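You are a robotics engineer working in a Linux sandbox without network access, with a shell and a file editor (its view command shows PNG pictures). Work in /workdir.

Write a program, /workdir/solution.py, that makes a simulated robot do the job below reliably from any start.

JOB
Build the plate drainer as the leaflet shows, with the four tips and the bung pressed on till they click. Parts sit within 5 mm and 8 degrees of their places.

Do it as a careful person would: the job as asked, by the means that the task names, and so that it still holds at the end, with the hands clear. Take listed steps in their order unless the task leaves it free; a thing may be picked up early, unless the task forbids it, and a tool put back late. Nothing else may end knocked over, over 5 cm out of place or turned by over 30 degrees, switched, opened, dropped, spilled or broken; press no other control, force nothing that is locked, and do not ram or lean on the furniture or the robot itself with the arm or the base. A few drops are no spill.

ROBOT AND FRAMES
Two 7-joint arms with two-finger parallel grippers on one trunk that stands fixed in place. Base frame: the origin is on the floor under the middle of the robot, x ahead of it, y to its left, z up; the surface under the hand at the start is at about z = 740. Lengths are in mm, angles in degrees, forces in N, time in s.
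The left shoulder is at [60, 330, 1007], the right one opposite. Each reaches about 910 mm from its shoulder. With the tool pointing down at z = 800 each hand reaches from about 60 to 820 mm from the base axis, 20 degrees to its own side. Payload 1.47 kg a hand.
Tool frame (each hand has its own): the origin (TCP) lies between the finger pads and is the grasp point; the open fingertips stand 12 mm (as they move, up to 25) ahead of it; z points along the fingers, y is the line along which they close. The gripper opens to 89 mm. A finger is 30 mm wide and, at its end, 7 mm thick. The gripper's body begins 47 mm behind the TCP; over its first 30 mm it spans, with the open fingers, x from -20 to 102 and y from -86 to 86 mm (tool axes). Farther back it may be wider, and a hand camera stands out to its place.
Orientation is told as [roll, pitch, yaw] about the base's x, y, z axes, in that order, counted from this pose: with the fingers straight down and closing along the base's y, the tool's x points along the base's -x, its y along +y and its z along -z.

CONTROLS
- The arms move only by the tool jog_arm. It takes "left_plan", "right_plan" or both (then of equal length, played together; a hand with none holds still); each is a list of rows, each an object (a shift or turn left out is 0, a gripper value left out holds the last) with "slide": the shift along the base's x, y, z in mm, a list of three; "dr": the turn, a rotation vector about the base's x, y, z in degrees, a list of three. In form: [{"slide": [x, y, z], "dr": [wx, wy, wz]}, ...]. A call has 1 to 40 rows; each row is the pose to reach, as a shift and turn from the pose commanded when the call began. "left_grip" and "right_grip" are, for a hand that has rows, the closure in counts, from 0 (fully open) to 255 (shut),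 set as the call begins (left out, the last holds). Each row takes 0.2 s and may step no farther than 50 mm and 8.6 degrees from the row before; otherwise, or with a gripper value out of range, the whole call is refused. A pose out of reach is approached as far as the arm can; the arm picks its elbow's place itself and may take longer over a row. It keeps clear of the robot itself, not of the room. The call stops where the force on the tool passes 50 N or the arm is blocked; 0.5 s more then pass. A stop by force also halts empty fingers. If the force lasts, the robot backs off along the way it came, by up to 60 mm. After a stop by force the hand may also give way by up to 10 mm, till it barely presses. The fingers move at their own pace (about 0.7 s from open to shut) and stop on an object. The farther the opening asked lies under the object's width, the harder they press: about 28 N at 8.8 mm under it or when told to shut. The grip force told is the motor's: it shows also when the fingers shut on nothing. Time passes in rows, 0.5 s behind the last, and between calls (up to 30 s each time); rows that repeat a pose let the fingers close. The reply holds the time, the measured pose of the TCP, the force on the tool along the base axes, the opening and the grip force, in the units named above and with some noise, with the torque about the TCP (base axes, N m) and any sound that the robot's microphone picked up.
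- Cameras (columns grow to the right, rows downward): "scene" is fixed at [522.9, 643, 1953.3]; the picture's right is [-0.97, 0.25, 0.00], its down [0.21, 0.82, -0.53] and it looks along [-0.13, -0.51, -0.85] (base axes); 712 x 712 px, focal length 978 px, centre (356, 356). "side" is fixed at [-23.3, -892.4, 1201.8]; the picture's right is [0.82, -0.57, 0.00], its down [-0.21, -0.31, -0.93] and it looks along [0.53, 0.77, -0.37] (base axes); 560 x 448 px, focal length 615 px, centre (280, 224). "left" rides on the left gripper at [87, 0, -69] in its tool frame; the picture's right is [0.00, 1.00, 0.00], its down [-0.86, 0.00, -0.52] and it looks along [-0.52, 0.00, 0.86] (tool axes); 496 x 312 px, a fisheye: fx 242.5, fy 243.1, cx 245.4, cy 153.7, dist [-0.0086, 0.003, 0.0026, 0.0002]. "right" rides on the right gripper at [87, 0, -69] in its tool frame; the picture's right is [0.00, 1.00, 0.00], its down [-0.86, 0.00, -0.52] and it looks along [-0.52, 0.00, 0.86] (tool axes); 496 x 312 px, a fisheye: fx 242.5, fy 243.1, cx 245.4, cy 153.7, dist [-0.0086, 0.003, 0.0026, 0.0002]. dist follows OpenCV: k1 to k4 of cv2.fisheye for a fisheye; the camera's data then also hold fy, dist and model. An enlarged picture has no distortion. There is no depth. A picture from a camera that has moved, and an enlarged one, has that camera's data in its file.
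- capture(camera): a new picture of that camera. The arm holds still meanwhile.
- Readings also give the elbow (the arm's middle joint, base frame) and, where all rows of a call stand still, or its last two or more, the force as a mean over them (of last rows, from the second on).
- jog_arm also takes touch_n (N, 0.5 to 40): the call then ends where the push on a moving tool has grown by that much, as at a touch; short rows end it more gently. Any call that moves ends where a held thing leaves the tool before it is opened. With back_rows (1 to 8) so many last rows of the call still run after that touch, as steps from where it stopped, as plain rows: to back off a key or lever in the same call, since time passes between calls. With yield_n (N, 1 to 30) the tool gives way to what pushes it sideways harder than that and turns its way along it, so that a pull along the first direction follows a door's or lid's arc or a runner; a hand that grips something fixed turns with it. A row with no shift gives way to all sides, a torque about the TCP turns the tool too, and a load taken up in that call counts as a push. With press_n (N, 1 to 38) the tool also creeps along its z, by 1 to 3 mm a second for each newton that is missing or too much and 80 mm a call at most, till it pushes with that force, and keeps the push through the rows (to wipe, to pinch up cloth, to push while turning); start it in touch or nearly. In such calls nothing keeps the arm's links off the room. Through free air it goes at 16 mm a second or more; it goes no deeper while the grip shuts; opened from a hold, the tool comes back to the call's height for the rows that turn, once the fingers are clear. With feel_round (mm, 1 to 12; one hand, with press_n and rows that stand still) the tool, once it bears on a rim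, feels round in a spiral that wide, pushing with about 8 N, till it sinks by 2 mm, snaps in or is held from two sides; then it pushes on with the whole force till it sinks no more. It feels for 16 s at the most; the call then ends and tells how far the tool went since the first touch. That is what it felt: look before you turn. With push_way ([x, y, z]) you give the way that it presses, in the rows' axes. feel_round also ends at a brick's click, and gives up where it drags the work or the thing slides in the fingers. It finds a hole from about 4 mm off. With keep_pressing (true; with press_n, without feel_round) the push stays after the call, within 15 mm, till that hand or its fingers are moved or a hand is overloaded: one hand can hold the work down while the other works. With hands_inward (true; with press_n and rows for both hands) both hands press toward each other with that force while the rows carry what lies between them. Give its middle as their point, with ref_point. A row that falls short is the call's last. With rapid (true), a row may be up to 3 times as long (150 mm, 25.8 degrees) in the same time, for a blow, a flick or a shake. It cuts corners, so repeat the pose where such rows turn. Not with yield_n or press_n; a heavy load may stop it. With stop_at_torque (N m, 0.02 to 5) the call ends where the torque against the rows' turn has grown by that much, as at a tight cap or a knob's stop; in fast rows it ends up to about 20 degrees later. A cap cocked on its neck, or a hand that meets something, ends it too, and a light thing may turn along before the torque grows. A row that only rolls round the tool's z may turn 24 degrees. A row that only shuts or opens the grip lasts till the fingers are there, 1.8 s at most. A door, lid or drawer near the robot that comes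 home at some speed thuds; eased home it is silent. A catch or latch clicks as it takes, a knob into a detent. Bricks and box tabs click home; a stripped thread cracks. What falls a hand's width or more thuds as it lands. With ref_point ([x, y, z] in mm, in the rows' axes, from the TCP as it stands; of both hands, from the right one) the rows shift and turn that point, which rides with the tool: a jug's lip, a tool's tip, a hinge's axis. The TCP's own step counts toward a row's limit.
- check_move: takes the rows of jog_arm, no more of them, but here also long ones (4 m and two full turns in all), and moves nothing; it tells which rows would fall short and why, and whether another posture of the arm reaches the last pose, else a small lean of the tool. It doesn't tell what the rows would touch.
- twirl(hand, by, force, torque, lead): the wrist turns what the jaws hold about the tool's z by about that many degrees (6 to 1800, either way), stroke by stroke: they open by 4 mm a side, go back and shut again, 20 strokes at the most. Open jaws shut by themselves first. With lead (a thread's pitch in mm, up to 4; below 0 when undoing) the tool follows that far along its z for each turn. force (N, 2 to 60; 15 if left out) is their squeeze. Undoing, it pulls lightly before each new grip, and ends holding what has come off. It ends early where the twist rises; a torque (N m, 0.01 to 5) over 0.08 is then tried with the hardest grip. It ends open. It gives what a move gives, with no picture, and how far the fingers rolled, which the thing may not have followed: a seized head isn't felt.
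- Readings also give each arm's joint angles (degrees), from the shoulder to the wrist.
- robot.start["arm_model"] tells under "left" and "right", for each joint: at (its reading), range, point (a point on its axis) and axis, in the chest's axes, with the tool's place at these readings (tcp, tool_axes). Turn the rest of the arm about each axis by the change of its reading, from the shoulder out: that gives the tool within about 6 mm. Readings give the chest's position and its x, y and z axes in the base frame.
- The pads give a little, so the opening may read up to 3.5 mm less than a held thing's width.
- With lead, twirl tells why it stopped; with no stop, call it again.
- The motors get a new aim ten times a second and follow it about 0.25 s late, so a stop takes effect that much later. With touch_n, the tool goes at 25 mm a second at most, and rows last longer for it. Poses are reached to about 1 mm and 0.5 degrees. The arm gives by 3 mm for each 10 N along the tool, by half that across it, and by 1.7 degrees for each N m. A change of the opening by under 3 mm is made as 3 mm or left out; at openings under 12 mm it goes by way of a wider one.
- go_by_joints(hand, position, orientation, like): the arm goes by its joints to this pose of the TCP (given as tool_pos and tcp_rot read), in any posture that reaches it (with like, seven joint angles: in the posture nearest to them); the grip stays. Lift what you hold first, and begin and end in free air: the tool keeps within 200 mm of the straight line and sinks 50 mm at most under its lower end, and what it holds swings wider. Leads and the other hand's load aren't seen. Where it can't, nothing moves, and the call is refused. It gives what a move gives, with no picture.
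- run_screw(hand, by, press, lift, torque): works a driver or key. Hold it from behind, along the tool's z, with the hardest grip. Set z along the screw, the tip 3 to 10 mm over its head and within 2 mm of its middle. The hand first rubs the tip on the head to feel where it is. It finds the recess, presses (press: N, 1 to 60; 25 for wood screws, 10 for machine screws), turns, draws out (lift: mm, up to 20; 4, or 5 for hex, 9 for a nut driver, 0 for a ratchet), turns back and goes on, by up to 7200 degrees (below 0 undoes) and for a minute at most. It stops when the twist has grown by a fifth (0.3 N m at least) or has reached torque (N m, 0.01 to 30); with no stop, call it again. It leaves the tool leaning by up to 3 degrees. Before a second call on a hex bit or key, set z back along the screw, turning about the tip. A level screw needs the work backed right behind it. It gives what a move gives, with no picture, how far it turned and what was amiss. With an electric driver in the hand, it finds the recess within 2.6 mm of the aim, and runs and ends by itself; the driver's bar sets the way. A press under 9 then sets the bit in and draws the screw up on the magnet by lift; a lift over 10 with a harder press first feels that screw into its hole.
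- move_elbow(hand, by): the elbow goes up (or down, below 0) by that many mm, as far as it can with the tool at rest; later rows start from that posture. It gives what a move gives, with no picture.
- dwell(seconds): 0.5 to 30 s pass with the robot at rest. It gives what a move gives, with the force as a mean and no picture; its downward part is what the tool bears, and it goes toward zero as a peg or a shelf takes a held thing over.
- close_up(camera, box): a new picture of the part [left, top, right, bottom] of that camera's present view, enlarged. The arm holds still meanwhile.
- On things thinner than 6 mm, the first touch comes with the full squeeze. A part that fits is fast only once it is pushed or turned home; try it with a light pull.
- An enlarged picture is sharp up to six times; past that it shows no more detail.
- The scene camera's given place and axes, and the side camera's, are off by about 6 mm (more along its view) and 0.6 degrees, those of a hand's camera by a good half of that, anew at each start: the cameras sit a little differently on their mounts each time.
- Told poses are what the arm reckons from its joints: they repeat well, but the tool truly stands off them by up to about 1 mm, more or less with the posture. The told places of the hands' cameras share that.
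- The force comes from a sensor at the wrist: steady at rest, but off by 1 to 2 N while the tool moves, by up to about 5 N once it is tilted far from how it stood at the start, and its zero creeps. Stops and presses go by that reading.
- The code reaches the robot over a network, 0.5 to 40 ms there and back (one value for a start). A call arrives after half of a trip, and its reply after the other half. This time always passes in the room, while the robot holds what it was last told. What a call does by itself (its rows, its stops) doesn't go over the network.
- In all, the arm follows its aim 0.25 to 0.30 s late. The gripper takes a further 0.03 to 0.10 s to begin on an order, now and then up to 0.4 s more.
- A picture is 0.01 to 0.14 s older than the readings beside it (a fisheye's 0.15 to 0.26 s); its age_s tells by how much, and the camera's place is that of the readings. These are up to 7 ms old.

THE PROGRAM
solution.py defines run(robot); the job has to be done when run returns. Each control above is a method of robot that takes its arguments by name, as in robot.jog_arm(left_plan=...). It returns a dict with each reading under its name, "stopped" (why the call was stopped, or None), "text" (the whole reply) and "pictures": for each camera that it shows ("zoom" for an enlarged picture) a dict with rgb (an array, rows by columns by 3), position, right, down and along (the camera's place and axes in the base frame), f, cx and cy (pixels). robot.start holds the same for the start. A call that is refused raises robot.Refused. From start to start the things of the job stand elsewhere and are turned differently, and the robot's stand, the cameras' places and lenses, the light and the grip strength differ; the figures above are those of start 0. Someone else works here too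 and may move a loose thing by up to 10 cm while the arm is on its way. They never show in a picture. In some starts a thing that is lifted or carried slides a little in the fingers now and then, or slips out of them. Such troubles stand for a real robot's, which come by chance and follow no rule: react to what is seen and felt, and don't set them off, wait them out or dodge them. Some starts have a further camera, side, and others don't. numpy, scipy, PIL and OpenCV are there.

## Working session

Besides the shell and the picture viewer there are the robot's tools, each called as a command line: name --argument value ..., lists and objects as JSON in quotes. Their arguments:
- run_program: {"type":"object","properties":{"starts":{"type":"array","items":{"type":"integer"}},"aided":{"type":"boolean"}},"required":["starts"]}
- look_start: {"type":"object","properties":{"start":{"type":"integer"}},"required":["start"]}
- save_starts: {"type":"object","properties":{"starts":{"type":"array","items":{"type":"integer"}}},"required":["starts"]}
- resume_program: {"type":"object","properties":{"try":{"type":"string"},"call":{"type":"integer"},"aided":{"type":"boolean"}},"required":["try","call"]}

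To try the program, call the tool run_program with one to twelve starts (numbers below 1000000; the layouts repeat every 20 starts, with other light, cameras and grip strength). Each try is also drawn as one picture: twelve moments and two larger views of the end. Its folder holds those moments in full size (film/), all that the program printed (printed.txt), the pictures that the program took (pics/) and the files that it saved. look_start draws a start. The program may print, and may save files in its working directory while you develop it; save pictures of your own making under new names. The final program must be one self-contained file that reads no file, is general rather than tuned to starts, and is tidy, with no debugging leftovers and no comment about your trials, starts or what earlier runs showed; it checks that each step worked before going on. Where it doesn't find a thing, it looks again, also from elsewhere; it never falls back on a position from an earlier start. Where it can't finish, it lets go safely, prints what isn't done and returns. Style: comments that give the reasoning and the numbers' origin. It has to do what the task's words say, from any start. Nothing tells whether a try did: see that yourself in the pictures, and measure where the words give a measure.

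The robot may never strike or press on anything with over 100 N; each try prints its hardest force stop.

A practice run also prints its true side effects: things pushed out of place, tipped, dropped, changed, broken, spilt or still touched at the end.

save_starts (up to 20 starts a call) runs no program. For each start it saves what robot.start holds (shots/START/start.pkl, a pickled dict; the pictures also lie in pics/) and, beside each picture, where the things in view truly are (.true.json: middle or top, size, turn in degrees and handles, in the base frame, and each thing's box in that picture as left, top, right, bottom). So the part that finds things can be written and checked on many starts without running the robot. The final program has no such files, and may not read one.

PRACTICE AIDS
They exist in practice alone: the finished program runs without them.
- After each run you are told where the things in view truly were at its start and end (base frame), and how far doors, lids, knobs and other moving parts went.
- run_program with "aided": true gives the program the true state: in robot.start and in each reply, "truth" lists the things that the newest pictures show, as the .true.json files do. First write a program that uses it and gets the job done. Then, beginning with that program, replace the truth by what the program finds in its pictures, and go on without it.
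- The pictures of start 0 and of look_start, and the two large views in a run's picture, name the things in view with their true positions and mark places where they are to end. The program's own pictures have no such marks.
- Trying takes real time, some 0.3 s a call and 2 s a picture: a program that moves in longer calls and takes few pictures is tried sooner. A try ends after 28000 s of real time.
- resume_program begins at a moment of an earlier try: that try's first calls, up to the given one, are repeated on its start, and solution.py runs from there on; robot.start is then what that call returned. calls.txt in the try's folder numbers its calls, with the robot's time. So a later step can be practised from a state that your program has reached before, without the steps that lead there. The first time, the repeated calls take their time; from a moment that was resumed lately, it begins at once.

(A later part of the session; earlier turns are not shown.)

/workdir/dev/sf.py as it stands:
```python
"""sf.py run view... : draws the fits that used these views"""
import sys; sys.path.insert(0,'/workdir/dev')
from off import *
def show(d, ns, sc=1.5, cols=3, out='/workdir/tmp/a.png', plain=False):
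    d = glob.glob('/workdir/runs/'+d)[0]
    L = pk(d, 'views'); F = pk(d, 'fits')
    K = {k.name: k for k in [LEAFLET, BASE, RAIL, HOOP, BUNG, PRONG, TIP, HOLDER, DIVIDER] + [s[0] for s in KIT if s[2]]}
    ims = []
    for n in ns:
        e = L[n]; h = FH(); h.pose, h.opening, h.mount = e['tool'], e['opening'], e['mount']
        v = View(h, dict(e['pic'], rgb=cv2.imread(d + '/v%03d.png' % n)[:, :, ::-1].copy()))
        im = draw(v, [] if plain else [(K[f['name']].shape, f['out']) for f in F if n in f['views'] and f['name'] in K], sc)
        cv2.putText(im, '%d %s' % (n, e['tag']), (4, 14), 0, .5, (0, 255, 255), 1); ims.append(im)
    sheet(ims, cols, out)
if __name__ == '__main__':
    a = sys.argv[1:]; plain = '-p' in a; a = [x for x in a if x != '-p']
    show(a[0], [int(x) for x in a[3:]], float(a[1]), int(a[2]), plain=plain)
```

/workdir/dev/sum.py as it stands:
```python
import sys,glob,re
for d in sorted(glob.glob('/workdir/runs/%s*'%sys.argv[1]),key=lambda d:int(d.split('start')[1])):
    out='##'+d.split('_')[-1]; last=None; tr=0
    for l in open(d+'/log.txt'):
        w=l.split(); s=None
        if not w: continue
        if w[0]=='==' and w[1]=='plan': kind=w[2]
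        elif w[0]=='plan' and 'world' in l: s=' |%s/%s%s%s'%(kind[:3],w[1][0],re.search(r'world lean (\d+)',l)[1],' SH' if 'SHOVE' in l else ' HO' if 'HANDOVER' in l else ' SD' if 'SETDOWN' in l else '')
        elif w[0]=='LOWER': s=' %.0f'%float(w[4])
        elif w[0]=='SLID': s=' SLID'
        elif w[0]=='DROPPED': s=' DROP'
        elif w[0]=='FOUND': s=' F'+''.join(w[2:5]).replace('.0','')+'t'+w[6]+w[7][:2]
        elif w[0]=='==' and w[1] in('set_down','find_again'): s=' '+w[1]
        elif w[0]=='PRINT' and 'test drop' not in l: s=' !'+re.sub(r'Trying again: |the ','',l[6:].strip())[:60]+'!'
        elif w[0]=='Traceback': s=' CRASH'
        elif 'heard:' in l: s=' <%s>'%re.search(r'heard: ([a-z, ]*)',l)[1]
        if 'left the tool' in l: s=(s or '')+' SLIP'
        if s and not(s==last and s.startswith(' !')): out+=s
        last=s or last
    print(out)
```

run_program --starts '[75,85,86,87,88,89,90,91,92,93,94,95]'

```text
start 75: the program ran to its end; ended at 1410 s after 939 calls; force stops 0; side effects: none; picture: runs/036_start75/film.png
truly, at the start (base frame, mm): drip base middle [432.0, 69.0, 754.0], turned -98.0 degrees; hoop rail middle [223.0, 95.0, 751.0], turned -90.0 degrees; hoop rail middle [269.0, -21.0, 751.0], turned -87.0 degrees; plate hoop middle [350.0, 321.0, 798.0], turned -1.0 degrees; plate hoop middle [384.0, 320.0, 798.0], turned -1.0 degrees; plate hoop middle [418.0, 319.0, 798.0], turned -1.0 degrees; plate hoop middle [452.0, 318.0, 798.0], turned -1.0 degrees; plate hoop middle [486.0, 318.0, 798.0], turned -1.0 degrees; plate hoop middle [520.0, 317.0, 798.0], turned -1.0 degrees; glass prong middle [376.0, -143.0, 801.0], turned -95.0 degrees; glass prong middle [420.0, -147.0, 801.0], turned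 -95.0 degrees; glass prong middle [463.0, -151.0, 801.0], turned -95.0 degrees; glass prong middle [507.0, -156.0, 801.0], turned -95.0 degrees; cutlery holder middle [532.0, -297.0, 784.0], turned -38.0 degrees; cutlery divider middle [303.0, -260.0, 795.0], turned -86.0 degrees; cutlery divider middle [339.0, -257.0, 795.0], turned -86.0 degrees
truly, at the end (base frame, mm): drip base middle [432.0, 69.0, 754.0], turned -97.0 degrees; hoop rail middle [356.0, 118.0, 758.0], turned -97.0 degrees; hoop rail middle [439.0, 107.0, 758.0], turned -97.0 degrees; plate hoop middle [407.0, 188.0, 801.0], turned -98.0 degrees; plate hoop middle [403.0, 157.0, 801.0], turned 83.0 degrees; plate hoop middle [399.0, 127.0, 801.0], turned 83.0 degrees; plate hoop middle [395.0, 96.0, 801.0], turned 82.0 degrees; plate hoop middle [391.0, 66.0, 801.0], turned 82.0 degrees; plate hoop middle [388.0, 39.0, 801.0], turned 83.0 degrees; glass prong middle [516.0, 191.0, 804.0], turned -82.0 degrees; glass prong middle [508.0, 128.0, 804.0], turned -83.0 degrees; glass prong middle [427.0, 112.0, 774.0], turned -58.0 degrees; glass prong middle [491.0, 1.0, 804.0], turned -83.0 degrees; cutlery holder middle [532.0, -297.0, 784.0], turned -38.0 degrees; cutlery divider middle [303.0, -260.0, 795.0], turned -86.0 degrees; cutlery divider middle [339.0, -257.0, 795.0], turned -86.0 degrees
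Stopped: the tip could not be put in. Not put in: 1 x tip, 1 x holder, 2 x divider

start 85: the program ran to its end; ended at 789 s after 606 calls; force stops 0; side effects: none; picture: runs/036_start85/film.png
truly, at the start (base frame, mm): drip base middle [610.0, -20.0, 754.0], turned -79.0 degrees; hoop rail middle [436.0, 87.0, 751.0], turned -89.0 degrees; hoop rail middle [393.0, -202.0, 751.0], turned -76.0 degrees; plate hoop middle [508.0, 230.0, 798.0], turned 0.0 degrees; plate hoop middle [542.0, 230.0, 798.0], turned 0.0 degrees; plate hoop middle [576.0, 230.0, 798.0], turned 0.0 degrees; plate hoop middle [610.0, 230.0, 798.0], turned 0.0 degrees; plate hoop middle [644.0, 230.0, 798.0], turned 0.0 degrees; plate hoop middle [678.0, 230.0, 798.0], turned 0.0 degrees; glass prong middle [528.0, -244.0, 801.0], turned -86.0 degrees; glass prong middle [572.0, -241.0, 801.0], turned -86.0 degrees; glass prong middle [616.0, -238.0, 801.0], turned -86.0 degrees; glass prong middle [660.0, -235.0, 801.0], turned -86.0 degrees; cutlery holder middle [659.0, -352.0, 784.0], turned 177.0 degrees; cutlery divider middle [488.0, -351.0, 795.0], turned -70.0 degrees; cutlery divider middle [522.0, -339.0, 795.0], turned -70.0 degrees
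truly, at the end (base frame, mm): drip base middle [610.0, -20.0, 754.0], turned -79.0 degrees; hoop rail middle [522.0, 1.0, 758.0], turned -79.0 degrees; hoop rail middle [605.0, 17.0, 758.0], turned -79.0 degrees; plate hoop middle [578.0, -64.0, 801.0], turned 101.0 degrees; plate hoop middle [572.0, -35.0, 801.0], turned 101.0 degrees; plate hoop middle [567.0, -7.0, 801.0], turned 101.0 degrees; plate hoop middle [561.0, 24.0, 801.0], turned 101.0 degrees; plate hoop middle [555.0, 53.0, 801.0], turned 101.0 degrees; plate hoop middle [549.0, 85.0, 801.0], turned 101.0 degrees; glass prong middle [651.0, 122.0, 804.0], turned -139.0 degrees; glass prong middle [676.0, -3.0, 804.0], turned -17.0 degrees; glass prong middle [688.0, -66.0, 804.0], turned -18.0 degrees; glass prong middle [664.0, 60.0, 804.0], turned -49.0 degrees; cutlery holder middle [597.0, -141.0, 791.0], turned 101.0 degrees; cutlery divider middle [583.0, -144.0, 802.0], turned 101.0 degrees; cutlery divider middle [612.0, -139.0, 802.0], turned 101.0 degrees
The plate drainer is built.

start 86: the program ran to its end; ended at 775 s after 614 calls; force stops 0; side effects: none; picture: runs/036_start86/film.png
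truly, at the start (base frame, mm): drip base middle [467.0, -6.0, 754.0], turned -92.0 degrees; hoop rail middle [323.0, 86.0, 751.0], turned -88.0 degrees; hoop rail middle [314.0, -157.0, 751.0], turned -84.0 degrees; plate hoop middle [408.0, 230.0, 798.0], turned 0.0 degrees; plate hoop middle [442.0, 230.0, 798.0], turned 0.0 degrees; plate hoop middle [476.0, 230.0, 798.0], turned 0.0 degrees; plate hoop middle [510.0, 230.0, 798.0], turned 0.0 degrees; plate hoop middle [544.0, 230.0, 798.0], turned 0.0 degrees; plate hoop middle [578.0, 230.0, 798.0], turned 0.0 degrees; glass prong middle [518.0, -207.0, 801.0], turned -93.0 degrees; glass prong middle [562.0, -209.0, 801.0], turned -93.0 degrees; glass prong middle [606.0, -212.0, 801.0], turned -93.0 degrees; glass prong middle [650.0, -214.0, 801.0], turned -93.0 degrees; cutlery holder middle [618.0, -345.0, 784.0], turned 86.0 degrees; cutlery divider middle [456.0, -336.0, 795.0], turned -56.0 degrees; cutlery divider middle [486.0, -316.0, 795.0], turned -56.0 degrees
truly, at the end (base frame, mm): drip base middle [467.0, -6.0, 754.0], turned -92.0 degrees; hoop rail middle [387.0, 35.0, 758.0], turned -92.0 degrees; hoop rail middle [470.0, 32.0, 758.0], turned -92.0 degrees; plate hoop middle [432.0, 109.0, 801.0], turned 88.0 degrees; plate hoop middle [430.0, 79.0, 801.0], turned 88.0 degrees; plate hoop middle [430.0, 51.0, 801.0], turned 88.0 degrees; plate hoop middle [428.0, 17.0, 801.0], turned 88.0 degrees; plate hoop middle [426.0, -11.0, 801.0], turned 88.0 degrees; plate hoop middle [425.0, -41.0, 801.0], turned 88.0 degrees; glass prong middle [532.0, -68.0, 804.0], turned -77.0 degrees; glass prong middle [535.0, -4.0, 804.0], turned -77.0 degrees; glass prong middle [537.0, 60.0,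 804.0], turned -62.0 degrees; glass prong middle [540.0, 124.0, 804.0], turned -17.0 degrees; cutlery holder middle [426.0, -121.0, 791.0], turned 88.0 degrees; cutlery divider middle [412.0, -120.0, 802.0], turned 88.0 degrees; cutlery divider middle [441.0, -121.0, 802.0], turned 87.0 degrees
The plate drainer is built.

start 87: the program ran to its end; ended at 774 s after 622 calls; force stops 0; side effects: none; picture: runs/036_start87/film.png
truly, at the start (base frame, mm): drip base middle [446.0, 122.0, 754.0], turned -94.0 degrees; hoop rail middle [288.0, 229.0, 751.0], turned -83.0 degrees; hoop rail middle [272.0, -11.0, 751.0], turned -99.0 degrees; plate hoop middle [389.0, 394.0, 798.0], turned 2.0 degrees; plate hoop middle [423.0, 396.0, 798.0], turned 2.0 degrees; plate hoop middle [457.0, 397.0, 798.0], turned 2.0 degrees; plate hoop middle [491.0, 398.0, 798.0], turned 2.0 degrees; plate hoop middle [525.0, 400.0, 798.0], turned 2.0 degrees; plate hoop middle [559.0, 401.0, 798.0], turned 2.0 degrees; glass prong middle [402.0, -95.0, 801.0], turned -92.0 degrees; glass prong middle [446.0, -97.0, 801.0], turned -92.0 degrees; glass prong middle [490.0, -99.0, 801.0], turned -92.0 degrees; glass prong middle [534.0, -101.0, 801.0], turned -92.0 degrees; cutlery holder middle [540.0, -192.0, 784.0], turned -113.0 degrees; cutlery divider middle [313.0, -193.0, 795.0], turned -71.0 degrees; cutlery divider middle [347.0, -181.0, 795.0], turned -71.0 degrees
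truly, at the end (base frame, mm): drip base middle [446.0, 122.0, 754.0], turned -94.0 degrees; hoop rail middle [451.0, 160.0, 758.0], turned -94.0 degrees; hoop rail middle [367.0, 166.0, 758.0], turned -94.0 degrees; plate hoop middle [414.0, 236.0, 801.0], turned -94.0 degrees; plate hoop middle [411.0, 208.0, 801.0], turned -94.0 degrees; plate hoop middle [410.0, 178.0, 801.0], turned -94.0 degrees; plate hoop middle [408.0, 146.0, 801.0], turned -94.0 degrees; plate hoop middle [406.0, 118.0, 801.0], turned -94.0 degrees; plate hoop middle [404.0, 89.0, 801.0], turned -94.0 degrees; glass prong middle [522.0, 250.0, 804.0], turned -63.0 degrees; glass prong middle [518.0, 186.0, 804.0], turned -78.0 degrees; glass prong middle [514.0, 122.0, 804.0], turned -79.0 degrees; glass prong middle [510.0, 58.0, 804.0], turned -79.0 degrees; cutlery holder middle [402.0, 10.0, 791.0], turned -94.0 degrees; cutlery divider middle [416.0, 9.0, 802.0], turned -94.0 degrees; cutlery divider middle [388.0, 11.0, 802.0], turned -94.0 degrees
The plate drainer is built.

start 88: the program ran to its end; ended at 709 s after 557 calls; force stops 0; side effects: none; picture: runs/036_start88/film.png
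truly, at the start (base frame, mm): drip base middle [440.0, 105.0, 754.0], turned -92.0 degrees; hoop rail middle [241.0, 185.0, 751.0], turned -89.0 degrees; hoop rail middle [264.0, -53.0, 751.0], turned 98.0 degrees; plate hoop middle [332.0, 362.0, 798.0], turned -5.0 degrees; plate hoop middle [366.0, 359.0, 798.0], turned -5.0 degrees; plate hoop middle [400.0, 356.0, 798.0], turned -5.0 degrees; plate hoop middle [434.0, 353.0, 798.0], turned -5.0 degrees; plate hoop middle [468.0, 350.0, 798.0], turned -5.0 degrees; plate hoop middle [501.0, 348.0, 798.0], turned -5.0 degrees; glass prong middle [341.0, -100.0, 801.0], turned -95.0 degrees; glass prong middle [385.0, -104.0, 801.0], turned -95.0 degrees; glass prong middle [429.0, -107.0, 801.0], turned -95.0 degrees; glass prong middle [473.0, -111.0, 801.0], turned -95.0 degrees; cutlery holder middle [517.0, -188.0, 784.0], turned 85.0 degrees; cutlery divider middle [367.0, -209.0, 795.0], turned -77.0 degrees; cutlery divider middle [402.0, -201.0, 795.0], turned -77.0 degrees
truly, at the end (base frame, mm): drip base middle [440.0, 105.0, 754.0], turned -92.0 degrees; hoop rail middle [360.0, 145.0, 758.0], turned -92.0 degrees; hoop rail middle [444.0, 143.0, 758.0], turned 88.0 degrees; plate hoop middle [405.0, 219.0, 801.0], turned -92.0 degrees; plate hoop middle [404.0, 191.0, 801.0], turned -92.0 degrees; plate hoop middle [403.0, 159.0, 801.0], turned -92.0 degrees; plate hoop middle [402.0, 129.0, 801.0], turned -92.0 degrees; plate hoop middle [401.0, 99.0, 801.0], turned -92.0 degrees; plate hoop middle [400.0, 69.0, 801.0], turned -92.0 degrees; glass prong middle [506.0, 43.0, 804.0], turned -76.0 degrees; glass prong middle [508.0, 107.0, 804.0], turned -92.0 degrees; glass prong middle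 [511.0, 171.0, 804.0], turned -77.0 degrees; glass prong middle [513.0, 235.0, 804.0], turned -76.0 degrees; cutlery holder middle [401.0, -9.0, 791.0], turned 88.0 degrees; cutlery divider middle [385.0, -9.0, 802.0], turned -92.0 degrees; cutlery divider middle [416.0, -9.0, 802.0], turned -92.0 degrees
The plate drainer is built.

start 89: the program ran to its end; ended at 766 s after 604 calls; force stops 0; side effects: none; picture: runs/036_start89/film.png
truly, at the start (base frame, mm): drip base middle [482.0, -49.0, 754.0], turned -87.0 degrees; hoop rail middle [320.0, 128.0, 751.0], turned -91.0 degrees; hoop rail middle [327.0, -134.0, 751.0], turned -84.0 degrees; plate hoop middle [435.0, 239.0, 798.0], turned 6.0 degrees; plate hoop middle [468.0, 243.0, 798.0], turned 6.0 degrees; plate hoop middle [502.0, 247.0, 798.0], turned 6.0 degrees; plate hoop middle [536.0, 251.0, 798.0], turned 6.0 degrees; plate hoop middle [570.0, 254.0, 798.0], turned 6.0 degrees; plate hoop middle [603.0, 258.0, 798.0], turned 6.0 degrees; glass prong middle [470.0, -265.0, 801.0], turned -87.0 degrees; glass prong middle [514.0, -262.0, 801.0], turned -87.0 degrees; glass prong middle [558.0, -259.0, 801.0], turned -87.0 degrees; glass prong middle [602.0, -257.0, 801.0], turned -87.0 degrees; cutlery holder middle [739.0, -304.0, 784.0], turned -50.0 degrees; cutlery divider middle [433.0, -344.0, 795.0], turned -77.0 degrees; cutlery divider middle [468.0, -335.0, 795.0], turned -77.0 degrees
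truly, at the end (base frame, mm): drip base middle [483.0, -49.0, 754.0], turned -87.0 degrees; hoop rail middle [398.0, -15.0, 758.0], turned -87.0 degrees; hoop rail middle [482.0, -11.0, 758.0], turned -87.0 degrees; plate hoop middle [444.0, -88.0, 801.0], turned 93.0 degrees; plate hoop middle [442.0, -58.0, 801.0], turned 93.0 degrees; plate hoop middle [441.0, -28.0, 801.0], turned 93.0 degrees; plate hoop middle [440.0, 2.0, 801.0], turned 93.0 degrees; plate hoop middle [438.0, 32.0, 801.0], turned 93.0 degrees; plate hoop middle [436.0, 62.0, 801.0], turned 93.0 degrees; glass prong middle [554.0, -105.0, 804.0], turned -71.0 degrees; glass prong middle [550.0, -41.0, 804.0], turned -57.0 degrees; glass prong middle [546.0, 23.0, 804.0], turned -57.0 degrees; glass prong middle [543.0, 86.0, 804.0], turned -27.0 degrees; cutlery holder middle [453.0, -167.0, 791.0], turned -86.0 degrees; cutlery divider middle [468.0, -166.0, 802.0], turned 94.0 degrees; cutlery divider middle [438.0, -168.0, 802.0], turned 94.0 degrees
The plate drainer is built.

start 90: the program ran to its end; ended at 836 s after 667 calls; force stops 0; side effects: none; picture: runs/036_start90/film.png
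truly, at the start (base frame, mm): drip base middle [571.0, -8.0, 754.0], turned -91.0 degrees; hoop rail middle [373.0, 189.0, 751.0], turned 84.0 degrees; hoop rail middle [395.0, -162.0, 751.0], turned -96.0 degrees; plate hoop middle [465.0, 256.0, 798.0], turned 0.0 degrees; plate hoop middle [499.0, 256.0, 798.0], turned 0.0 degrees; plate hoop middle [533.0, 256.0, 798.0], turned 0.0 degrees; plate hoop middle [567.0, 256.0, 798.0], turned 0.0 degrees; plate hoop middle [601.0, 256.0, 798.0], turned 0.0 degrees; plate hoop middle [635.0, 255.0, 798.0], turned 0.0 degrees; glass prong middle [490.0, -206.0, 801.0], turned -94.0 degrees; glass prong middle [534.0, -210.0, 801.0], turned -94.0 degrees; glass prong middle [578.0, -213.0, 801.0], turned -94.0 degrees; glass prong middle [622.0, -217.0, 801.0], turned -94.0 degrees; cutlery holder middle [739.0, -280.0, 784.0], turned -92.0 degrees; cutlery divider middle [458.0, -297.0, 795.0], turned -99.0 degrees; cutlery divider middle [494.0, -302.0, 795.0], turned -99.0 degrees
truly, at the end (base frame, mm): drip base middle [571.0, -8.0, 754.0], turned -91.0 degrees; hoop rail middle [490.0, 31.0, 758.0], turned 89.0 degrees; hoop rail middle [574.0, 30.0, 758.0], turned -91.0 degrees; plate hoop middle [530.0, -45.0, 801.0], turned 89.0 degrees; plate hoop middle [531.0, -15.0, 801.0], turned 89.0 degrees; plate hoop middle [532.0, 15.0, 801.0], turned 89.0 degrees; plate hoop middle [532.0, 43.0, 801.0], turned 89.0 degrees; plate hoop middle [532.0, 76.0, 801.0], turned 89.0 degrees; plate hoop middle [533.0, 106.0, 801.0], turned 89.0 degrees; glass prong middle [640.0, 123.0, 804.0], turned 1.0 degrees; glass prong middle [638.0, -5.0, 804.0], turned 0.0 degrees; glass prong middle [638.0, -69.0, 804.0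], turned -76.0 degrees; glass prong middle [639.0, 59.0, 804.0], turned -45.0 degrees; cutlery holder middle [534.0, -124.0, 791.0], turned -91.0 degrees; cutlery divider middle [519.0, -124.0, 802.0], turned -91.0 degrees; cutlery divider middle [549.0, -125.0, 802.0], turned -91.0 degrees
The plate drainer is built.

start 91: the program ran to its end; ended at 782 s after 608 calls; force stops 0; side effects: none; picture: runs/036_start91/film.png
truly, at the start (base frame, mm): drip base middle [469.0, -84.0, 754.0], turned 85.0 degrees; hoop rail middle [308.0, 24.0, 751.0], turned 88.0 degrees; hoop rail middle [318.0, -232.0, 751.0], turned -88.0 degrees; plate hoop middle [438.0, 174.0, 798.0], turned -3.0 degrees; plate hoop middle [472.0, 172.0, 798.0], turned -3.0 degrees; plate hoop middle [506.0, 170.0, 798.0], turned -3.0 degrees; plate hoop middle [540.0, 168.0, 798.0], turned -3.0 degrees; plate hoop middle [574.0, 166.0, 798.0], turned -3.0 degrees; plate hoop middle [608.0, 165.0, 798.0], turned -3.0 degrees; glass prong middle [456.0, -300.0, 801.0], turned -89.0 degrees; glass prong middle [500.0, -299.0, 801.0], turned -89.0 degrees; glass prong middle [544.0, -298.0, 801.0], turned -89.0 degrees; glass prong middle [588.0, -297.0, 801.0], turned -89.0 degrees; cutlery holder middle [558.0, -421.0, 784.0], turned -168.0 degrees; cutlery divider middle [380.0, -405.0, 795.0], turned -94.0 degrees; cutlery divider middle [416.0, -407.0, 795.0], turned -94.0 degrees
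truly, at the end (base frame, mm): drip base middle [469.0, -84.0, 754.0], turned 85.0 degrees; hoop rail middle [548.0, -129.0, 758.0], turned 85.0 degrees; hoop rail middle [464.0, -121.0, 758.0], turned -95.0 degrees; plate hoop middle [499.0, -200.0, 801.0], turned -96.0 degrees; plate hoop middle [502.0, -170.0, 801.0], turned -95.0 degrees; plate hoop middle [505.0, -140.0, 801.0], turned 85.0 degrees; plate hoop middle [508.0, -110.0, 801.0], turned 85.0 degrees; plate hoop middle [510.0, -82.0, 801.0], turned 85.0 degrees; plate hoop middle [512.0, -52.0, 801.0], turned 85.0 degrees; glass prong middle [389.0, -210.0, 804.0], turned -65.0 degrees; glass prong middle [395.0, -146.0, 804.0], turned -65.0 degrees; glass prong middle [401.0, -82.0, 804.0], turned -49.0 degrees; glass prong middle [406.0, -18.0, 804.0], turned -50.0 degrees; cutlery holder middle [515.0, 28.0, 791.0], turned -95.0 degrees; cutlery divider middle [499.0, 29.0, 802.0], turned 85.0 degrees; cutlery divider middle [529.0, 27.0, 802.0], turned 85.0 degrees
The plate drainer is built.

start 92: the program ran to its end; ended at 936 s after 697 calls; force stops 0; side effects: none; picture: runs/036_start92/film.png
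truly, at the start (base frame, mm): drip base middle [593.0, -40.0, 754.0], turned -90.0 degrees; hoop rail middle [433.0, 83.0, 751.0], turned -96.0 degrees; hoop rail middle [412.0, -255.0, 751.0], turned -91.0 degrees; plate hoop middle [555.0, 289.0, 798.0], turned -10.0 degrees; plate hoop middle [588.0, 283.0, 798.0], turned -10.0 degrees; plate hoop middle [622.0, 277.0, 798.0], turned -10.0 degrees; plate hoop middle [655.0, 271.0, 798.0], turned -10.0 degrees; plate hoop middle [689.0, 265.0, 798.0], turned -10.0 degrees; plate hoop middle [722.0, 260.0, 798.0], turned -10.0 degrees; glass prong middle [512.0, -245.0, 801.0], turned -90.0 degrees; glass prong middle [556.0, -245.0, 801.0], turned -90.0 degrees; glass prong middle [600.0, -245.0, 801.0], turned -90.0 degrees; glass prong middle [644.0, -245.0, 801.0], turned -90.0 degrees; cutlery holder middle [673.0, -353.0, 784.0], turned 142.0 degrees; cutlery divider middle [545.0, -333.0, 795.0], turned -63.0 degrees; cutlery divider middle [577.0, -316.0, 795.0], turned -63.0 degrees
truly, at the end (base frame, mm): drip base middle [593.0, -40.0, 754.0], turned -90.0 degrees; hoop rail middle [595.0, -2.0, 758.0], turned -90.0 degrees; hoop rail middle [511.0, -1.0, 758.0], turned -90.0 degrees; plate hoop middle [553.0, -77.0, 801.0], turned -90.0 degrees; plate hoop middle [553.0, -47.0, 801.0], turned -90.0 degrees; plate hoop middle [553.0, -17.0, 801.0], turned -90.0 degrees; plate hoop middle [553.0, 15.0, 801.0], turned -90.0 degrees; plate hoop middle [552.0, 43.0, 801.0], turned -90.0 degrees; plate hoop middle [553.0, 72.0, 801.0], turned -90.0 degrees; glass prong middle [661.0, 92.0, 804.0], turned -90.0 degrees; glass prong middle [661.0, -36.0, 804.0], turned -30.0 degrees; glass prong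 middle [661.0, -100.0, 804.0], turned -75.0 degrees; glass prong middle [661.0, 28.0, 804.0], turned -43.0 degrees; cutlery holder middle [557.0, -156.0, 791.0], turned 90.0 degrees; cutlery divider middle [541.0, -156.0, 802.0], turned 90.0 degrees; cutlery divider middle [572.0, -156.0, 802.0], turned 91.0 degrees
The plate drainer is built.

start 93: the program ran to its end; ended at 730 s after 573 calls; force stops 0; side effects: none; picture: runs/036_start93/film.png
truly, at the start (base frame, mm): drip base middle [558.0, 5.0, 754.0], turned -93.0 degrees; hoop rail middle [377.0, 149.0, 751.0], turned -95.0 degrees; hoop rail middle [362.0, -117.0, 751.0], turned -74.0 degrees; plate hoop middle [458.0, 280.0, 798.0], turned 0.0 degrees; plate hoop middle [492.0, 280.0, 798.0], turned 0.0 degrees; plate hoop middle [526.0, 280.0, 798.0], turned 0.0 degrees; plate hoop middle [560.0, 280.0, 798.0], turned 0.0 degrees; plate hoop middle [594.0, 280.0, 798.0], turned 0.0 degrees; plate hoop middle [628.0, 280.0, 798.0], turned 0.0 degrees; glass prong middle [479.0, -203.0, 801.0], turned -89.0 degrees; glass prong middle [523.0, -202.0, 801.0], turned -89.0 degrees; glass prong middle [567.0, -202.0, 801.0], turned -89.0 degrees; glass prong middle [611.0, -201.0, 801.0], turned -89.0 degrees; cutlery holder middle [756.0, -268.0, 784.0], turned 29.0 degrees; cutlery divider middle [576.0, -280.0, 795.0], turned -105.0 degrees; cutlery divider middle [611.0, -289.0, 795.0], turned -105.0 degrees
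truly, at the end (base frame, mm): drip base middle [558.0, 5.0, 754.0], turned -93.0 degrees; hoop rail middle [478.0, 47.0, 758.0], turned -93.0 degrees; hoop rail middle [562.0, 43.0, 758.0], turned -93.0 degrees; plate hoop middle [516.0, -30.0, 801.0], turned 87.0 degrees; plate hoop middle [518.0, 2.0, 801.0], turned 87.0 degrees; plate hoop middle [519.0, 30.0, 801.0], turned 87.0 degrees; plate hoop middle [521.0, 60.0, 801.0], turned 87.0 degrees; plate hoop middle [522.0, 90.0, 801.0], turned 87.0 degrees; plate hoop middle [524.0, 118.0, 801.0], turned 87.0 degrees; glass prong middle [633.0, 133.0, 804.0], turned -108.0 degrees; glass prong middle [629.0, 69.0, 804.0], turned -33.0 degrees; glass prong middle [626.0, 5.0, 804.0], turned -33.0 degrees; glass prong middle [623.0, -59.0, 804.0], turned -78.0 degrees; cutlery holder middle [516.0, -109.0, 791.0], turned 87.0 degrees; cutlery divider middle [501.0, -108.0, 802.0], turned -93.0 degrees; cutlery divider middle [531.0, -109.0, 802.0], turned -93.0 degrees
The plate drainer is built.

start 94: the program ran to its end; ended at 864 s after 652 calls; force stops 0; side effects: none; picture: runs/036_start94/film.png
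truly, at the start (base frame, mm): drip base middle [480.0, 122.0, 754.0], turned -93.0 degrees; hoop rail middle [305.0, 256.0, 751.0], turned -90.0 degrees; hoop rail middle [317.0, -66.0, 751.0], turned -93.0 degrees; plate hoop middle [370.0, 397.0, 798.0], turned -9.0 degrees; plate hoop middle [403.0, 392.0, 798.0], turned -9.0 degrees; plate hoop middle [437.0, 387.0, 798.0], turned -9.0 degrees; plate hoop middle [470.0, 382.0, 798.0], turned -9.0 degrees; plate hoop middle [504.0, 377.0, 798.0], turned -9.0 degrees; plate hoop middle [538.0, 372.0, 798.0], turned -9.0 degrees; glass prong middle [403.0, -91.0, 801.0], turned -94.0 degrees; glass prong middle [447.0, -94.0, 801.0], turned -94.0 degrees; glass prong middle [490.0, -97.0, 801.0], turned -94.0 degrees; glass prong middle [534.0, -100.0, 801.0], turned -94.0 degrees; cutlery holder middle [635.0, -191.0, 784.0], turned 155.0 degrees; cutlery divider middle [379.0, -177.0, 795.0], turned -94.0 degrees; cutlery divider middle [415.0, -180.0, 795.0], turned -94.0 degrees
truly, at the end (base frame, mm): drip base middle [480.0, 122.0, 754.0], turned -93.0 degrees; hoop rail middle [400.0, 164.0, 758.0], turned -93.0 degrees; hoop rail middle [484.0, 160.0, 758.0], turned -93.0 degrees; plate hoop middle [447.0, 237.0, 801.0], turned -93.0 degrees; plate hoop middle [445.0, 207.0, 801.0], turned -93.0 degrees; plate hoop middle [443.0, 177.0, 801.0], turned -93.0 degrees; plate hoop middle [442.0, 147.0, 801.0], turned -93.0 degrees; plate hoop middle [440.0, 117.0, 801.0], turned -93.0 degrees; plate hoop middle [439.0, 87.0, 801.0], turned -93.0 degrees; glass prong middle [554.0, 251.0, 804.0], turned -63.0 degrees; glass prong middle [551.0, 187.0, 804.0], turned -78.0 degrees; glass prong middle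 [548.0, 123.0, 804.0], turned -78.0 degrees; glass prong middle [545.0, 59.0, 804.0], turned -93.0 degrees; cutlery holder middle [438.0, 8.0, 791.0], turned 87.0 degrees; cutlery divider middle [453.0, 7.0, 802.0], turned -93.0 degrees; cutlery divider middle [424.0, 8.0, 802.0], turned -93.0 degrees
The plate drainer is built.

start 95: the program ran to its end; ended at 708 s after 563 calls; force stops 0; side effects: none; picture: runs/036_start95/film.png
truly, at the start (base frame, mm): drip base middle [432.0, 69.0, 754.0], turned -98.0 degrees; hoop rail middle [223.0, 95.0, 751.0], turned -90.0 degrees; hoop rail middle [269.0, -21.0, 751.0], turned -87.0 degrees; plate hoop middle [350.0, 321.0, 798.0], turned -1.0 degrees; plate hoop middle [384.0, 320.0, 798.0], turned -1.0 degrees; plate hoop middle [418.0, 319.0, 798.0], turned -1.0 degrees; plate hoop middle [452.0, 318.0, 798.0], turned -1.0 degrees; plate hoop middle [486.0, 318.0, 798.0], turned -1.0 degrees; plate hoop middle [520.0, 317.0, 798.0], turned -1.0 degrees; glass prong middle [376.0, -143.0, 801.0], turned -95.0 degrees; glass prong middle [420.0, -147.0, 801.0], turned -95.0 degrees; glass prong middle [463.0, -151.0, 801.0], turned -95.0 degrees; glass prong middle [507.0, -156.0, 801.0], turned -95.0 degrees; cutlery holder middle [532.0, -297.0, 784.0], turned -38.0 degrees; cutlery divider middle [303.0, -260.0, 795.0], turned -86.0 degrees; cutlery divider middle [339.0, -257.0, 795.0], turned -86.0 degrees
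truly, at the end (base frame, mm): drip base middle [432.0, 69.0, 754.0], turned -97.0 degrees; hoop rail middle [438.0, 107.0, 758.0], turned -98.0 degrees; hoop rail middle [355.0, 117.0, 758.0], turned -98.0 degrees; plate hoop middle [406.0, 186.0, 801.0], turned 83.0 degrees; plate hoop middle [403.0, 158.0, 801.0], turned 83.0 degrees; plate hoop middle [399.0, 127.0, 801.0], turned 83.0 degrees; plate hoop middle [395.0, 97.0, 801.0], turned 83.0 degrees; plate hoop middle [390.0, 65.0, 801.0], turned 83.0 degrees; plate hoop middle [387.0, 38.0, 801.0], turned 83.0 degrees; glass prong middle [516.0, 192.0, 804.0], turned -83.0 degrees; glass prong middle [508.0, 128.0, 804.0], turned -82.0 degrees; glass prong middle [500.0, 65.0, 804.0], turned -97.0 degrees; glass prong middle [491.0, 1.0, 804.0], turned -82.0 degrees; cutlery holder middle [381.0, -41.0, 791.0], turned -97.0 degrees; cutlery divider middle [396.0, -43.0, 802.0], turned -97.0 degrees; cutlery divider middle [367.0, -39.0, 802.0], turned -97.0 degrees
The plate drainer is built.
```

```bash
cd /workdir; python3 dev/sum.py 036 | cut -c1-900 | sed -e 's/|rai[^|]*//g; s/|hoo\/[lr]0 -\?[0-9] //g'
```

```text
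##start75 |hoo/r12 1 |bun/l0 8 <snap> |pro/l0 20 0 |pro/l0 -1 |pro/l0 -0 |pro/r0 19 -0 |tip/l0 8 <snap> |tip/l0 7 <snap> |tip/l15 7 <snap> |tip/r24 <thud> SLIP SLIP !right hand did not arrive (stopped in row 9 (right hand): he! SLIP F[497,41,757]t145fa |tip/l7 SH F[496,42,757]t144fa |tip/r25 SH F[497,41,757]t144fa |tip/r7 SH F[497,41,757]t140fa |tip/r25 SH F[496,41,757]t140fa |tip/r15 SH F[497,42,757]t144fa |tip/r15 SH F[497,41,757]t144fa |tip/r15 SH F[497,42,757]t144fa |tip/r15 SH F[497,41,757]t144fa |tip/r25 SH F[497,41,757]t143fa |tip/r15 SH F[497,42,757]t144fa |tip/r7 SH <thud> F[496,42,757]t144fa |tip/l25 SH F[496,42,757]t144fa !Stopped: tip could not be put in. Not put in: 1 x tip, 1 x h!
##start85 |bun/r15 8 8 <snap> |pro/l24 0 |pro/r12 -1 |pro/r12 19 -0 |pro/r12 19 -0 |tip/l0 8 <snap> |tip/l12 7 <snap> |tip/r12 9 7 <snap> |tip/r24 7 <snap> |hol/r0 -0 |div/r0 0 |div/r0 0 !The plate drainer is built.!
##start86 |hoo/l0 SLIP SLIP !left hand did not arrive (stopped in row 6 (left hand): held! SLIP F[475,231,796]t0fa |bun/l15 9 <snap> |pro/r12 19 -1 |pro/r0 0 |pro/r0 0 |pro/r0 0 |tip/l0 8 <snap> |tip/r0 7 <snap> |tip/l15 8 <snap> |tip/l0 8 <snap> |hol/r0 -0 |div/r0 90 90 90 1 |div/r0 1 !The plate drainer is built.!
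##start87 |hoo/l0 16 -3 |bun/l0 9 <snap> |pro/l0 -0 |pro/l0 -0 |pro/l0 -1 |pro/r0 -0 |tip/l15 7 <snap> |tip/r12 8 <snap> |tip/l15 7 <snap> |tip/l15 7 <snap> |hol/r0 -0 |div/l0 85 85 85 86 85 86 -1 |div/l0 SLIP SLIP !left hand did not arrive (stopped in row 5 (left hand): held! SLIP F[313,-193,795]t180fa |div/l0 0 !The plate drainer is built.!
##start88 |bun/l0 8 <snap> |pro/l0 0 |pro/l0 -0 |pro/l0 -0 |pro/l0 -1 |tip/l0 7 <snap> |tip/l15 8 <snap> |tip/l15 8 <snap> |tip/l15 8 <snap> |hol/r0 13 -0 |div/l0 84 -0 |div/l0 -0 !The plate drainer is built.!
##start89 |bun/l15 9 8 <snap> |pro/r0 0 |pro/r0 -0 |pro/r0 20 -0 |pro/r0 19 -0 |tip/l0 7 <snap> |tip/r0 7 <snap> |tip/r12 7 <snap> |tip/r12 8 <snap> |hol/r0 -0 |div/r0 83 -1 |div/r0 -1 !The plate drainer is built.!
##start90 |hoo/l0 SLIP SLIP !left hand did not arrive (stopped in row 5 (left hand): held! SLIP F[567,257,796]t0fa |bun/l15 9 <snap> |pro/l12 1 |pro/r12 -0 |pro/r12 20 0 |pro/r0 0 |tip/l0 8 <snap> |tip/l0 7 <snap> |tip/l12 8 <snap> |tip/l15 7 <snap> |hol/r0 -0 |div/r0 1 |div/r0 1 !The plate drainer is built.!
##start91 |hoo/r0 16 15 -3 |hoo/l0 SLIP SLIP !left hand did not arrive (stopped in row 5 (left hand): held! SLIP F[507,170,797]t0fa |hoo/l0 21 0 |bun/l15 9 <snap> |pro/r0 0 |pro/r0 20 -0 |pro/r0 -0 |pro/r0 0 |tip/r0 8 <snap> |tip/l0 8 <snap> |tip/l0 7 <snap> |tip/l15 8 <snap> |hol/r0 12 -1 |div/r0 1 |div/r0 1 !The plate drainer is built.!
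##start92 |hoo/l0 22 21 -0 |bun/r0 !bung is not where it was.! F[448,-10,752]t89fa |bun/l1 HO !fingers did not shut on bung.! set_down F[430,78,752]t90fa |bun/l5 HO 9 <snap> |pro/l12 20 -0 |pro/r12 -0 |pro/r12 20 20 -0 |pro/r0 -0 |tip/l0 7 <snap> |tip/r12 7 <snap> |tip/r12 8 <snap> |tip/r12 7 <snap> |hol/r0 0 |div/r0 84 80 81 1 |div/r0 80 1 !The plate drainer is built.!
##start93 |hoo/l0 21 -1 |bun/l15 8 10 <snap> |pro/l12 -0 |pro/l12 -0 |pro/r12 20 -0 |pro/r0 -0 |tip/l0 8 <snap> |tip/l0 7 <snap> |tip/l15 8 <snap> |tip/l15 7 <snap> |hol/r15 -0 |div/r0 1 |div/r0 80 0 !The plate drainer is built.!
##start94 |bun/r0 8 <snap> |pro/l0 21 2 |pro/l0 1 |pro/l0 -0 |pro/r0 19 -0 |tip/l0 6 <snap> |tip/r12 8 <snap> |tip/l15 !fingers did not shut on tip.! F[221,345,749]t2st |tip/r30 8 <snap> |tip/r32 8 <snap> |hol/r0 0 |div/r0 -1 |div/l0 83 -0 !The plate drainer is built.!
##start95 |bun/l0 8 <snap> |pro/l0 0 |pro/l0 -0 |pro/l0 -1 |pro/r0 -0 |tip/l0 8 <snap> |tip/l12 8 <snap> |tip/l15 7 <snap> |tip/r24 8 <snap> |hol/r0 12 12 -0 |div/l0 84 0 |div/l0 0 !The plate drainer is built.!
```

```bash
cd /workdir; grep -n "== \|plan .* cost\|thud\|look v" runs/036_start75/log.txt | awk -F: '$1>660' | grep -v "locate tip$" | cut -c1-130 | sed -n 1,30p; grep -n "thud" -B14 runs/036_start75/log.txt | tail -22 | cut -c1-200 | sed -e 's/J\[[^]]*\] P\[[^]]*\]//'
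```

```text
664:   look v126 right insert prong
666:== plan tip t=607
668:   plan left cost 2.4 lean 0 at [518.0, 422.0, 740.0] w 16.8 world lean 0  0.2s
669:== pick tip t=607
672:   look v127 left pick tip
675:   look v128 left pick tip
680:== insert tip t=619
682:   look v129 left insert tip
684:   look v130 left insert tip
700:   look v131 left insert tip
702:== plan tip t=640
704:   plan left cost 2.2 lean 0 at [710.0, 294.0, 740.0] w 16.8 world lean 0  0.2s
705:== pick tip t=640
707:   look v132 left pick tip
710:   look v133 left pick tip
715:== insert tip t=648
718:   look v134 left insert tip
720:   look v135 left insert tip
734:   look v136 left insert tip
736:== plan tip t=668
738:   plan left cost 3.2 lean 15 at [430.0, 431.0, 740.0] w 16.8 world lean 15  0.2s
739:== pick tip t=668
741:   look v137 left pick tip
744:   look v138 left pick tip
749:== insert tip t=676
752:   look v139 left insert tip
754:   look v140 left insert tip
769:   look v141 left insert tip
771:== plan tip t=698
773:   plan right cost 7.9 lean 24 at [245.0, 306.0, 740.0] w 16.8 world lean 24  0.6s
783-   r t710.1 n3 [252.2, 298.8, 792.0] hd135 ln24 miss [-0.1, 0.5, -0.4, 0.0, 0.2, 0.0] F [0.4, 0.7, -0.3] op 28.7   
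784-   r t712.1 n7 [251.7, 298.7, 772.7] hd135 ln24 miss [0.2, 0.1, -0.4, -0.2, -0.3, -0.1] F [0.3, 0.7, -0.2] op 28.7  {'touch_n': 4} 
785-   r t713.2 n2 [251.7, 298.7, 772.8] hd135 ln24 miss [0.1, 0.1, -0.3, -0.1, -0.2, -0.0] F [0.3, 0.8, -0.1] op 16.8   
786-== insert tip t=713
787-   r t718.4 n21 [461.6, 144.2, 892.7] hd49 ln24 miss [-1.0, -0.2, 0.2, 0.0, 0.3, 0.1] F [-0.6, 0.7, -0.1] op 16.8   
788:   r t720.4 n14 [453.3, 41.1, 899.1] hd-13 ln24 miss [-33.7, -21.6, -2.7, 4.1, -0.1, -8.9] F [-0.2, 0.8, 0.0] op 0.0   ['heard: thud', 'stopped 
--
1173-== plan tip t=1290
1174-   snap 40
1175-   plan right cost 119.0 lean 147 at [500.0, 46.0, 764.0] w 0 world lean 7 SHOVE [-15.  -3.   0.] 3.7s
1176-== shove tip t=1290
1177-   r t1305.0 n4 [539.6, 43.7, 910.6] hd169 ln7 miss [-0.6, 0.1, 0.1, -0.1, 0.3, -0.1] F [0.0, 0.5, -0.1] op 0.0   
1178-   look v231 right shove tip
1179-     fit tip [231] sup 0.88 n 88 [-0.1, -0.8, 0.2, 0.0, 0.0, -0.0]
1180-   r t1310.4 n11 [538.8, 43.3, 795.4] hd169 ln7 miss [0.0, -0.4, 0.3, -0.1, 0.2, -0.1] F [0.1, 0.5, 0.1] op 0.0  {'touch_n': 4} 
1181-   r t1312.0 n5 [538.7, 43.3, 785.9] hd169 ln7 miss [0.2, -0.4, -0.2, 0.0, -0.3, -0.1] F [0.0, 0.5, 0.1] op 0.0  {'touch_n': 3} 
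1182-   r t1313.5 n5 [524.3, 40.8, 786.8] hd169 ln7 miss [-0.1, 0.1, -1.0, 0.0, -0.1, -0.0] F [0.7, 0.6, 0.9] op 0.0  {'touch_n': 4} 
1183-   r t1315.1 n5 [524.0, 40.7, 801.0] hd169 ln7 miss [0.1, -0.1, 0.3, 0.0, -0.1, -0.0] F [0.1, 0.5, -0.2] op 0.0   
1184-   r t1316.6 n5 [523.3, 40.9, 910.9] hd169 ln7 miss [0.8, 0.0, -0.1, 0.0, -0.0, -0.0] F [0.0, 0.5, -0.2] op 0.0   
1185-== locate tip t=1317
1186-   snap 41
1187:   r t1318.3 n5 [443.9, 89.1, 908.2] hd140 ln0 miss [0.0, -0.1, 0.8, -0.2, 0.1, 0.2] F [0.0, 0.5, 0.0] op 88.1   ['heard: thud']
```

```bash
cd /workdir; sed -n 788p runs/036_start75/log.txt | cut -c170-500; grep -n "== shove" -A8 runs/036_start75/log.txt | grep "touch_n': 4" | cut -c1-150 | sed -e 's/J\[[^]]*\] P\[[^]]*\]//' | head -24; grep "SHOVE" runs/036_start75/log.txt | cut -c1-120;  python3 dev/sf.py 036_start75 0.9 3 148 149 150 151 152 153
```

```text
  ['heard: thud', 'stopped in row 9 (right hand): the held thing left the tool; the commanded pose is now the']
824-   l t775.5 n11 [538.3, 35.3, 797.1] hd-13 ln7 miss [0.3, -0.1, 0.1, 0.2, -0.1, 0.0] F [0.0, -0.1, -0.1] op 0.0 J[19, 34, 13, 97, -7, 55, 22] P[51
826-   l t778.5 n5 [523.5, 35.4, 786.9] hd-13 ln7 miss [0.3, -0.2, 0.1, -0.4, -0.2, 0.1] F [0.1, -0.3, -0.1] op 0.0 J[19, 33, 13, 101, -6, 52, 22] P[5
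860-   r t832.7 n11 [542.1, 43.4, 797.7] hd-31 ln25 miss [-0.3, -0.5, -0.1, -0.2, 0.2, -0.1] F [0.4, 0.7, -0.2] op 0.0 J[10, 51, 29, 76, 0, 67, 63] P[
862-   r t835.8 n5 [527.7, 39.4, 787.2] hd-31 ln25 miss [0.6, 0.2, -0.3, 0.1, 0.0, -0.2] F [0.5, 0.8, -0.4] op 0.0 J[9, 49, 29, 82, 0, 63, 62] P[566, 
896-   r t889.8 n11 [539.2, 42.7, 796.7] hd169 ln7 miss [0.0, -0.0, -0.3, -0.1, -0.1, 0.0] F [0.1, 0.8, -0.1] op 0.0 J[-1, 56, 54, 84, -41, 66, -109] 
898-   r t893.0 n5 [525.3, 39.9, 787.2] hd169 ln7 miss [-0.7, 0.1, -0.8, -0.1, -0.1, 0.0] F [0.2, 0.7, -0.3] op 0.0 J[-2, 55, 54, 88, -41, 64, -108] P
932-   r t944.6 n11 [541.0, 27.1, 799.3] hd-31 ln25 miss [-0.5, 0.5, 0.2, -0.2, 0.1, -0.1] F [0.2, 0.5, -0.1] op 0.0 J[11, 48, 25, 79, 3, 67, 60] P[57
934-   r t947.7 n5 [526.9, 29.0, 789.5] hd-31 ln25 miss [0.2, 0.2, -0.5, 0.1, -0.0, -0.1] F [0.3, 0.5, -0.4] op 0.0 J[9, 47, 27, 84, 2, 63, 60] P[561,
968-   r t999.0 n11 [537.5, 26.6, 799.2] hd176 ln15 miss [0.2, 0.0, -0.1, -0.1, 0.2, 0.1] F [0.5, 0.6, 0.0] op 0.0 J[0, 58, 52, 77, -33, 75, -124] P[5
970-   r t1002.1 n5 [523.4, 29.8, 789.2] hd176 ln15 miss [-0.4, -0.4, -0.1, 0.1, -0.1, 0.1] F [0.5, 0.5, 0.0] op 0.0 J[0, 57, 52, 81, -33, 72, -122] P
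1003-   r t1048.7 n11 [541.2, 49.0, 799.3] hd178 ln15 miss [0.1, 0.2, -0.1, 0.2, -0.1, -0.2] F [0.4, 0.5, 0.0] op 0.0 J[5, 59, 48, 70, -31, 76, -125] 
1005-   r t1051.8 n5 [526.9, 44.8, 789.5] hd178 ln15 miss [0.1, 0.2, -0.3, 0.1, -0.1, -0.1] F [0.6, 0.5, -0.1] op 0.0 J[3, 58, 49, 76, -31, 73, -124] 
1038-   r t1099.5 n11 [536.7, 26.0, 800.3] hd169 ln15 miss [0.5, 0.4, -0.2, -0.2, 0.1, -0.2] F [0.4, 0.5, 0.1] op 0.0 J[0, 54, 47, 80, -27, 70, -119] 
1040-   r t1102.6 n5 [522.8, 29.6, 790.4] hd169 ln15 miss [-0.1, 0.5, -0.5, -0.1, 0.1, -0.1] F [0.5, 0.3, 0.0] op 0.0 J[0, 53, 48, 84, -27, 67, -118] 
1073-   r t1149.8 n11 [541.7, 44.0, 796.8] hd167 ln15 miss [0.1, 0.3, -0.4, 0.3, 0.1, -0.3] F [0.4, 0.6, 0.1] op 0.0 J[5, 56, 44, 75, -25, 71, -118] P
1075-   r t1152.9 n5 [526.7, 41.3, 786.7] hd166 ln15 miss [0.5, 0.5, -0.1, -0.2, -0.1, 0.1] F [0.2, 0.5, 0.2] op 0.0 J[3, 54, 45, 82, -25, 66, -116] P
1109-   r t1205.2 n11 [540.4, 22.8, 800.7] hd-31 ln25 miss [0.3, -0.0, 0.2, 0.2, 0.0, 0.0] F [0.2, 0.4, -0.1] op 0.0 J[16, 46, 17, 80, 10, 67, 56] P[5
1111-   r t1208.3 n5 [525.1, 26.4, 791.7] hd-31 ln25 miss [-0.7, 0.4, -0.6, 0.1, -0.0, -0.1] F [0.2, 0.5, 0.0] op 0.0 J[16, 44, 17, 84, 10, 64, 56] P[
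1145-   r t1261.4 n11 [537.1, 27.2, 796.5] hd170 ln15 miss [0.3, -0.1, 0.7, 0.1, 0.3, 0.0] F [0.4, 0.5, 0.1] op 0.0 J[5, 52, 41, 79, -21, 69, -123] P[
1147-   r t1264.5 n5 [523.8, 31.9, 787.3] hd170 ln15 miss [-0.1, -0.4, -0.2, -0.1, -0.2, 0.0] F [0.3, 0.5, 0.1] op 0.0 J[4, 51, 41, 84, -22, 65, -121]
1180-   r t1310.4 n11 [538.8, 43.3, 795.4] hd169 ln7 miss [0.0, -0.4, 0.3, -0.1, 0.2, -0.1] F [0.1, 0.5, 0.1] op 0.0 J[8, 47, 37, 85, -24, 60, -118] P
1182-   r t1313.5 n5 [524.3, 40.8, 786.8] hd169 ln7 miss [-0.1, 0.1, -1.0, 0.0, -0.1, -0.0] F [0.7, 0.6, 0.9] op 0.0 J[8, 46, 37, 90, -24, 57, -116] P
1217-   l t1366.5 n11 [540.4, 25.9, 801.6] hd-31 ln25 miss [-0.4, -0.2, -0.2, 0.2, 0.1, 0.0] F [0.3, -0.2, 0.2] op 0.0 J[32, 52, 0, 65, 0, 87, 0] P[60
1219-   l t1369.6 n5 [525.5, 28.1, 791.4] hd-31 ln25 miss [-0.2, 0.6, -0.2, 0.1, 0.1, 0.0] F [0.3, -0.3, 0.0] op 0.0 J[32, 49, 0, 71, 0, 83, 1] P[591,
   plan left cost 15.2 lean 147 at [501.0, 46.0, 765.0] w 0 world lean 7 SHOVE [-15.   0.   0.] 3.8s
   plan right cost 24.3 lean 140 at [500.0, 46.0, 764.0] w 0 world lean 25 SHOVE [-15.  -3.   0.] 3.9s
   plan right cost 33.3 lean 147 at [501.0, 45.0, 764.0] w 0 world lean 7 SHOVE [-15.  -3.   0.] 3.9s
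   plan right cost 44.3 lean 136 at [500.0, 46.0, 764.0] w 0 world lean 25 SHOVE [-15.   2.   0.] 4.1s
   plan right cost 53.8 lean 146 at [500.0, 46.0, 764.0] w 0 world lean 15 SHOVE [-15.   3.   0.] 3.4s
   plan right cost 66.0 lean 151 at [500.0, 46.0, 764.0] w 0 world lean 15 SHOVE [-14.  -4.   0.] 4.0s
   plan right cost 77.3 lean 148 at [500.0, 45.0, 764.0] w 0 world lean 15 SHOVE [-15.   3.   0.] 4.0s
   plan right cost 87.9 lean 148 at [500.0, 46.0, 764.0] w 0 world lean 15 SHOVE [-15.  -3.   0.] 3.9s
   plan right cost 93.7 lean 140 at [500.0, 46.0, 764.0] w 0 world lean 25 SHOVE [-15.   3.   0.] 4.2s
   plan right cost 109.1 lean 148 at [501.0, 46.0, 765.0] w 0 world lean 15 SHOVE [-14.   5.   0.] 3.6s
   plan right cost 119.0 lean 147 at [500.0, 46.0, 764.0] w 0 world lean 7 SHOVE [-15.  -3.   0.] 3.7s
   plan left cost 119.5 lean 139 at [500.0, 46.0, 764.0] w 0 world lean 25 SHOVE [-15.   3.   0.] 3.7s
```

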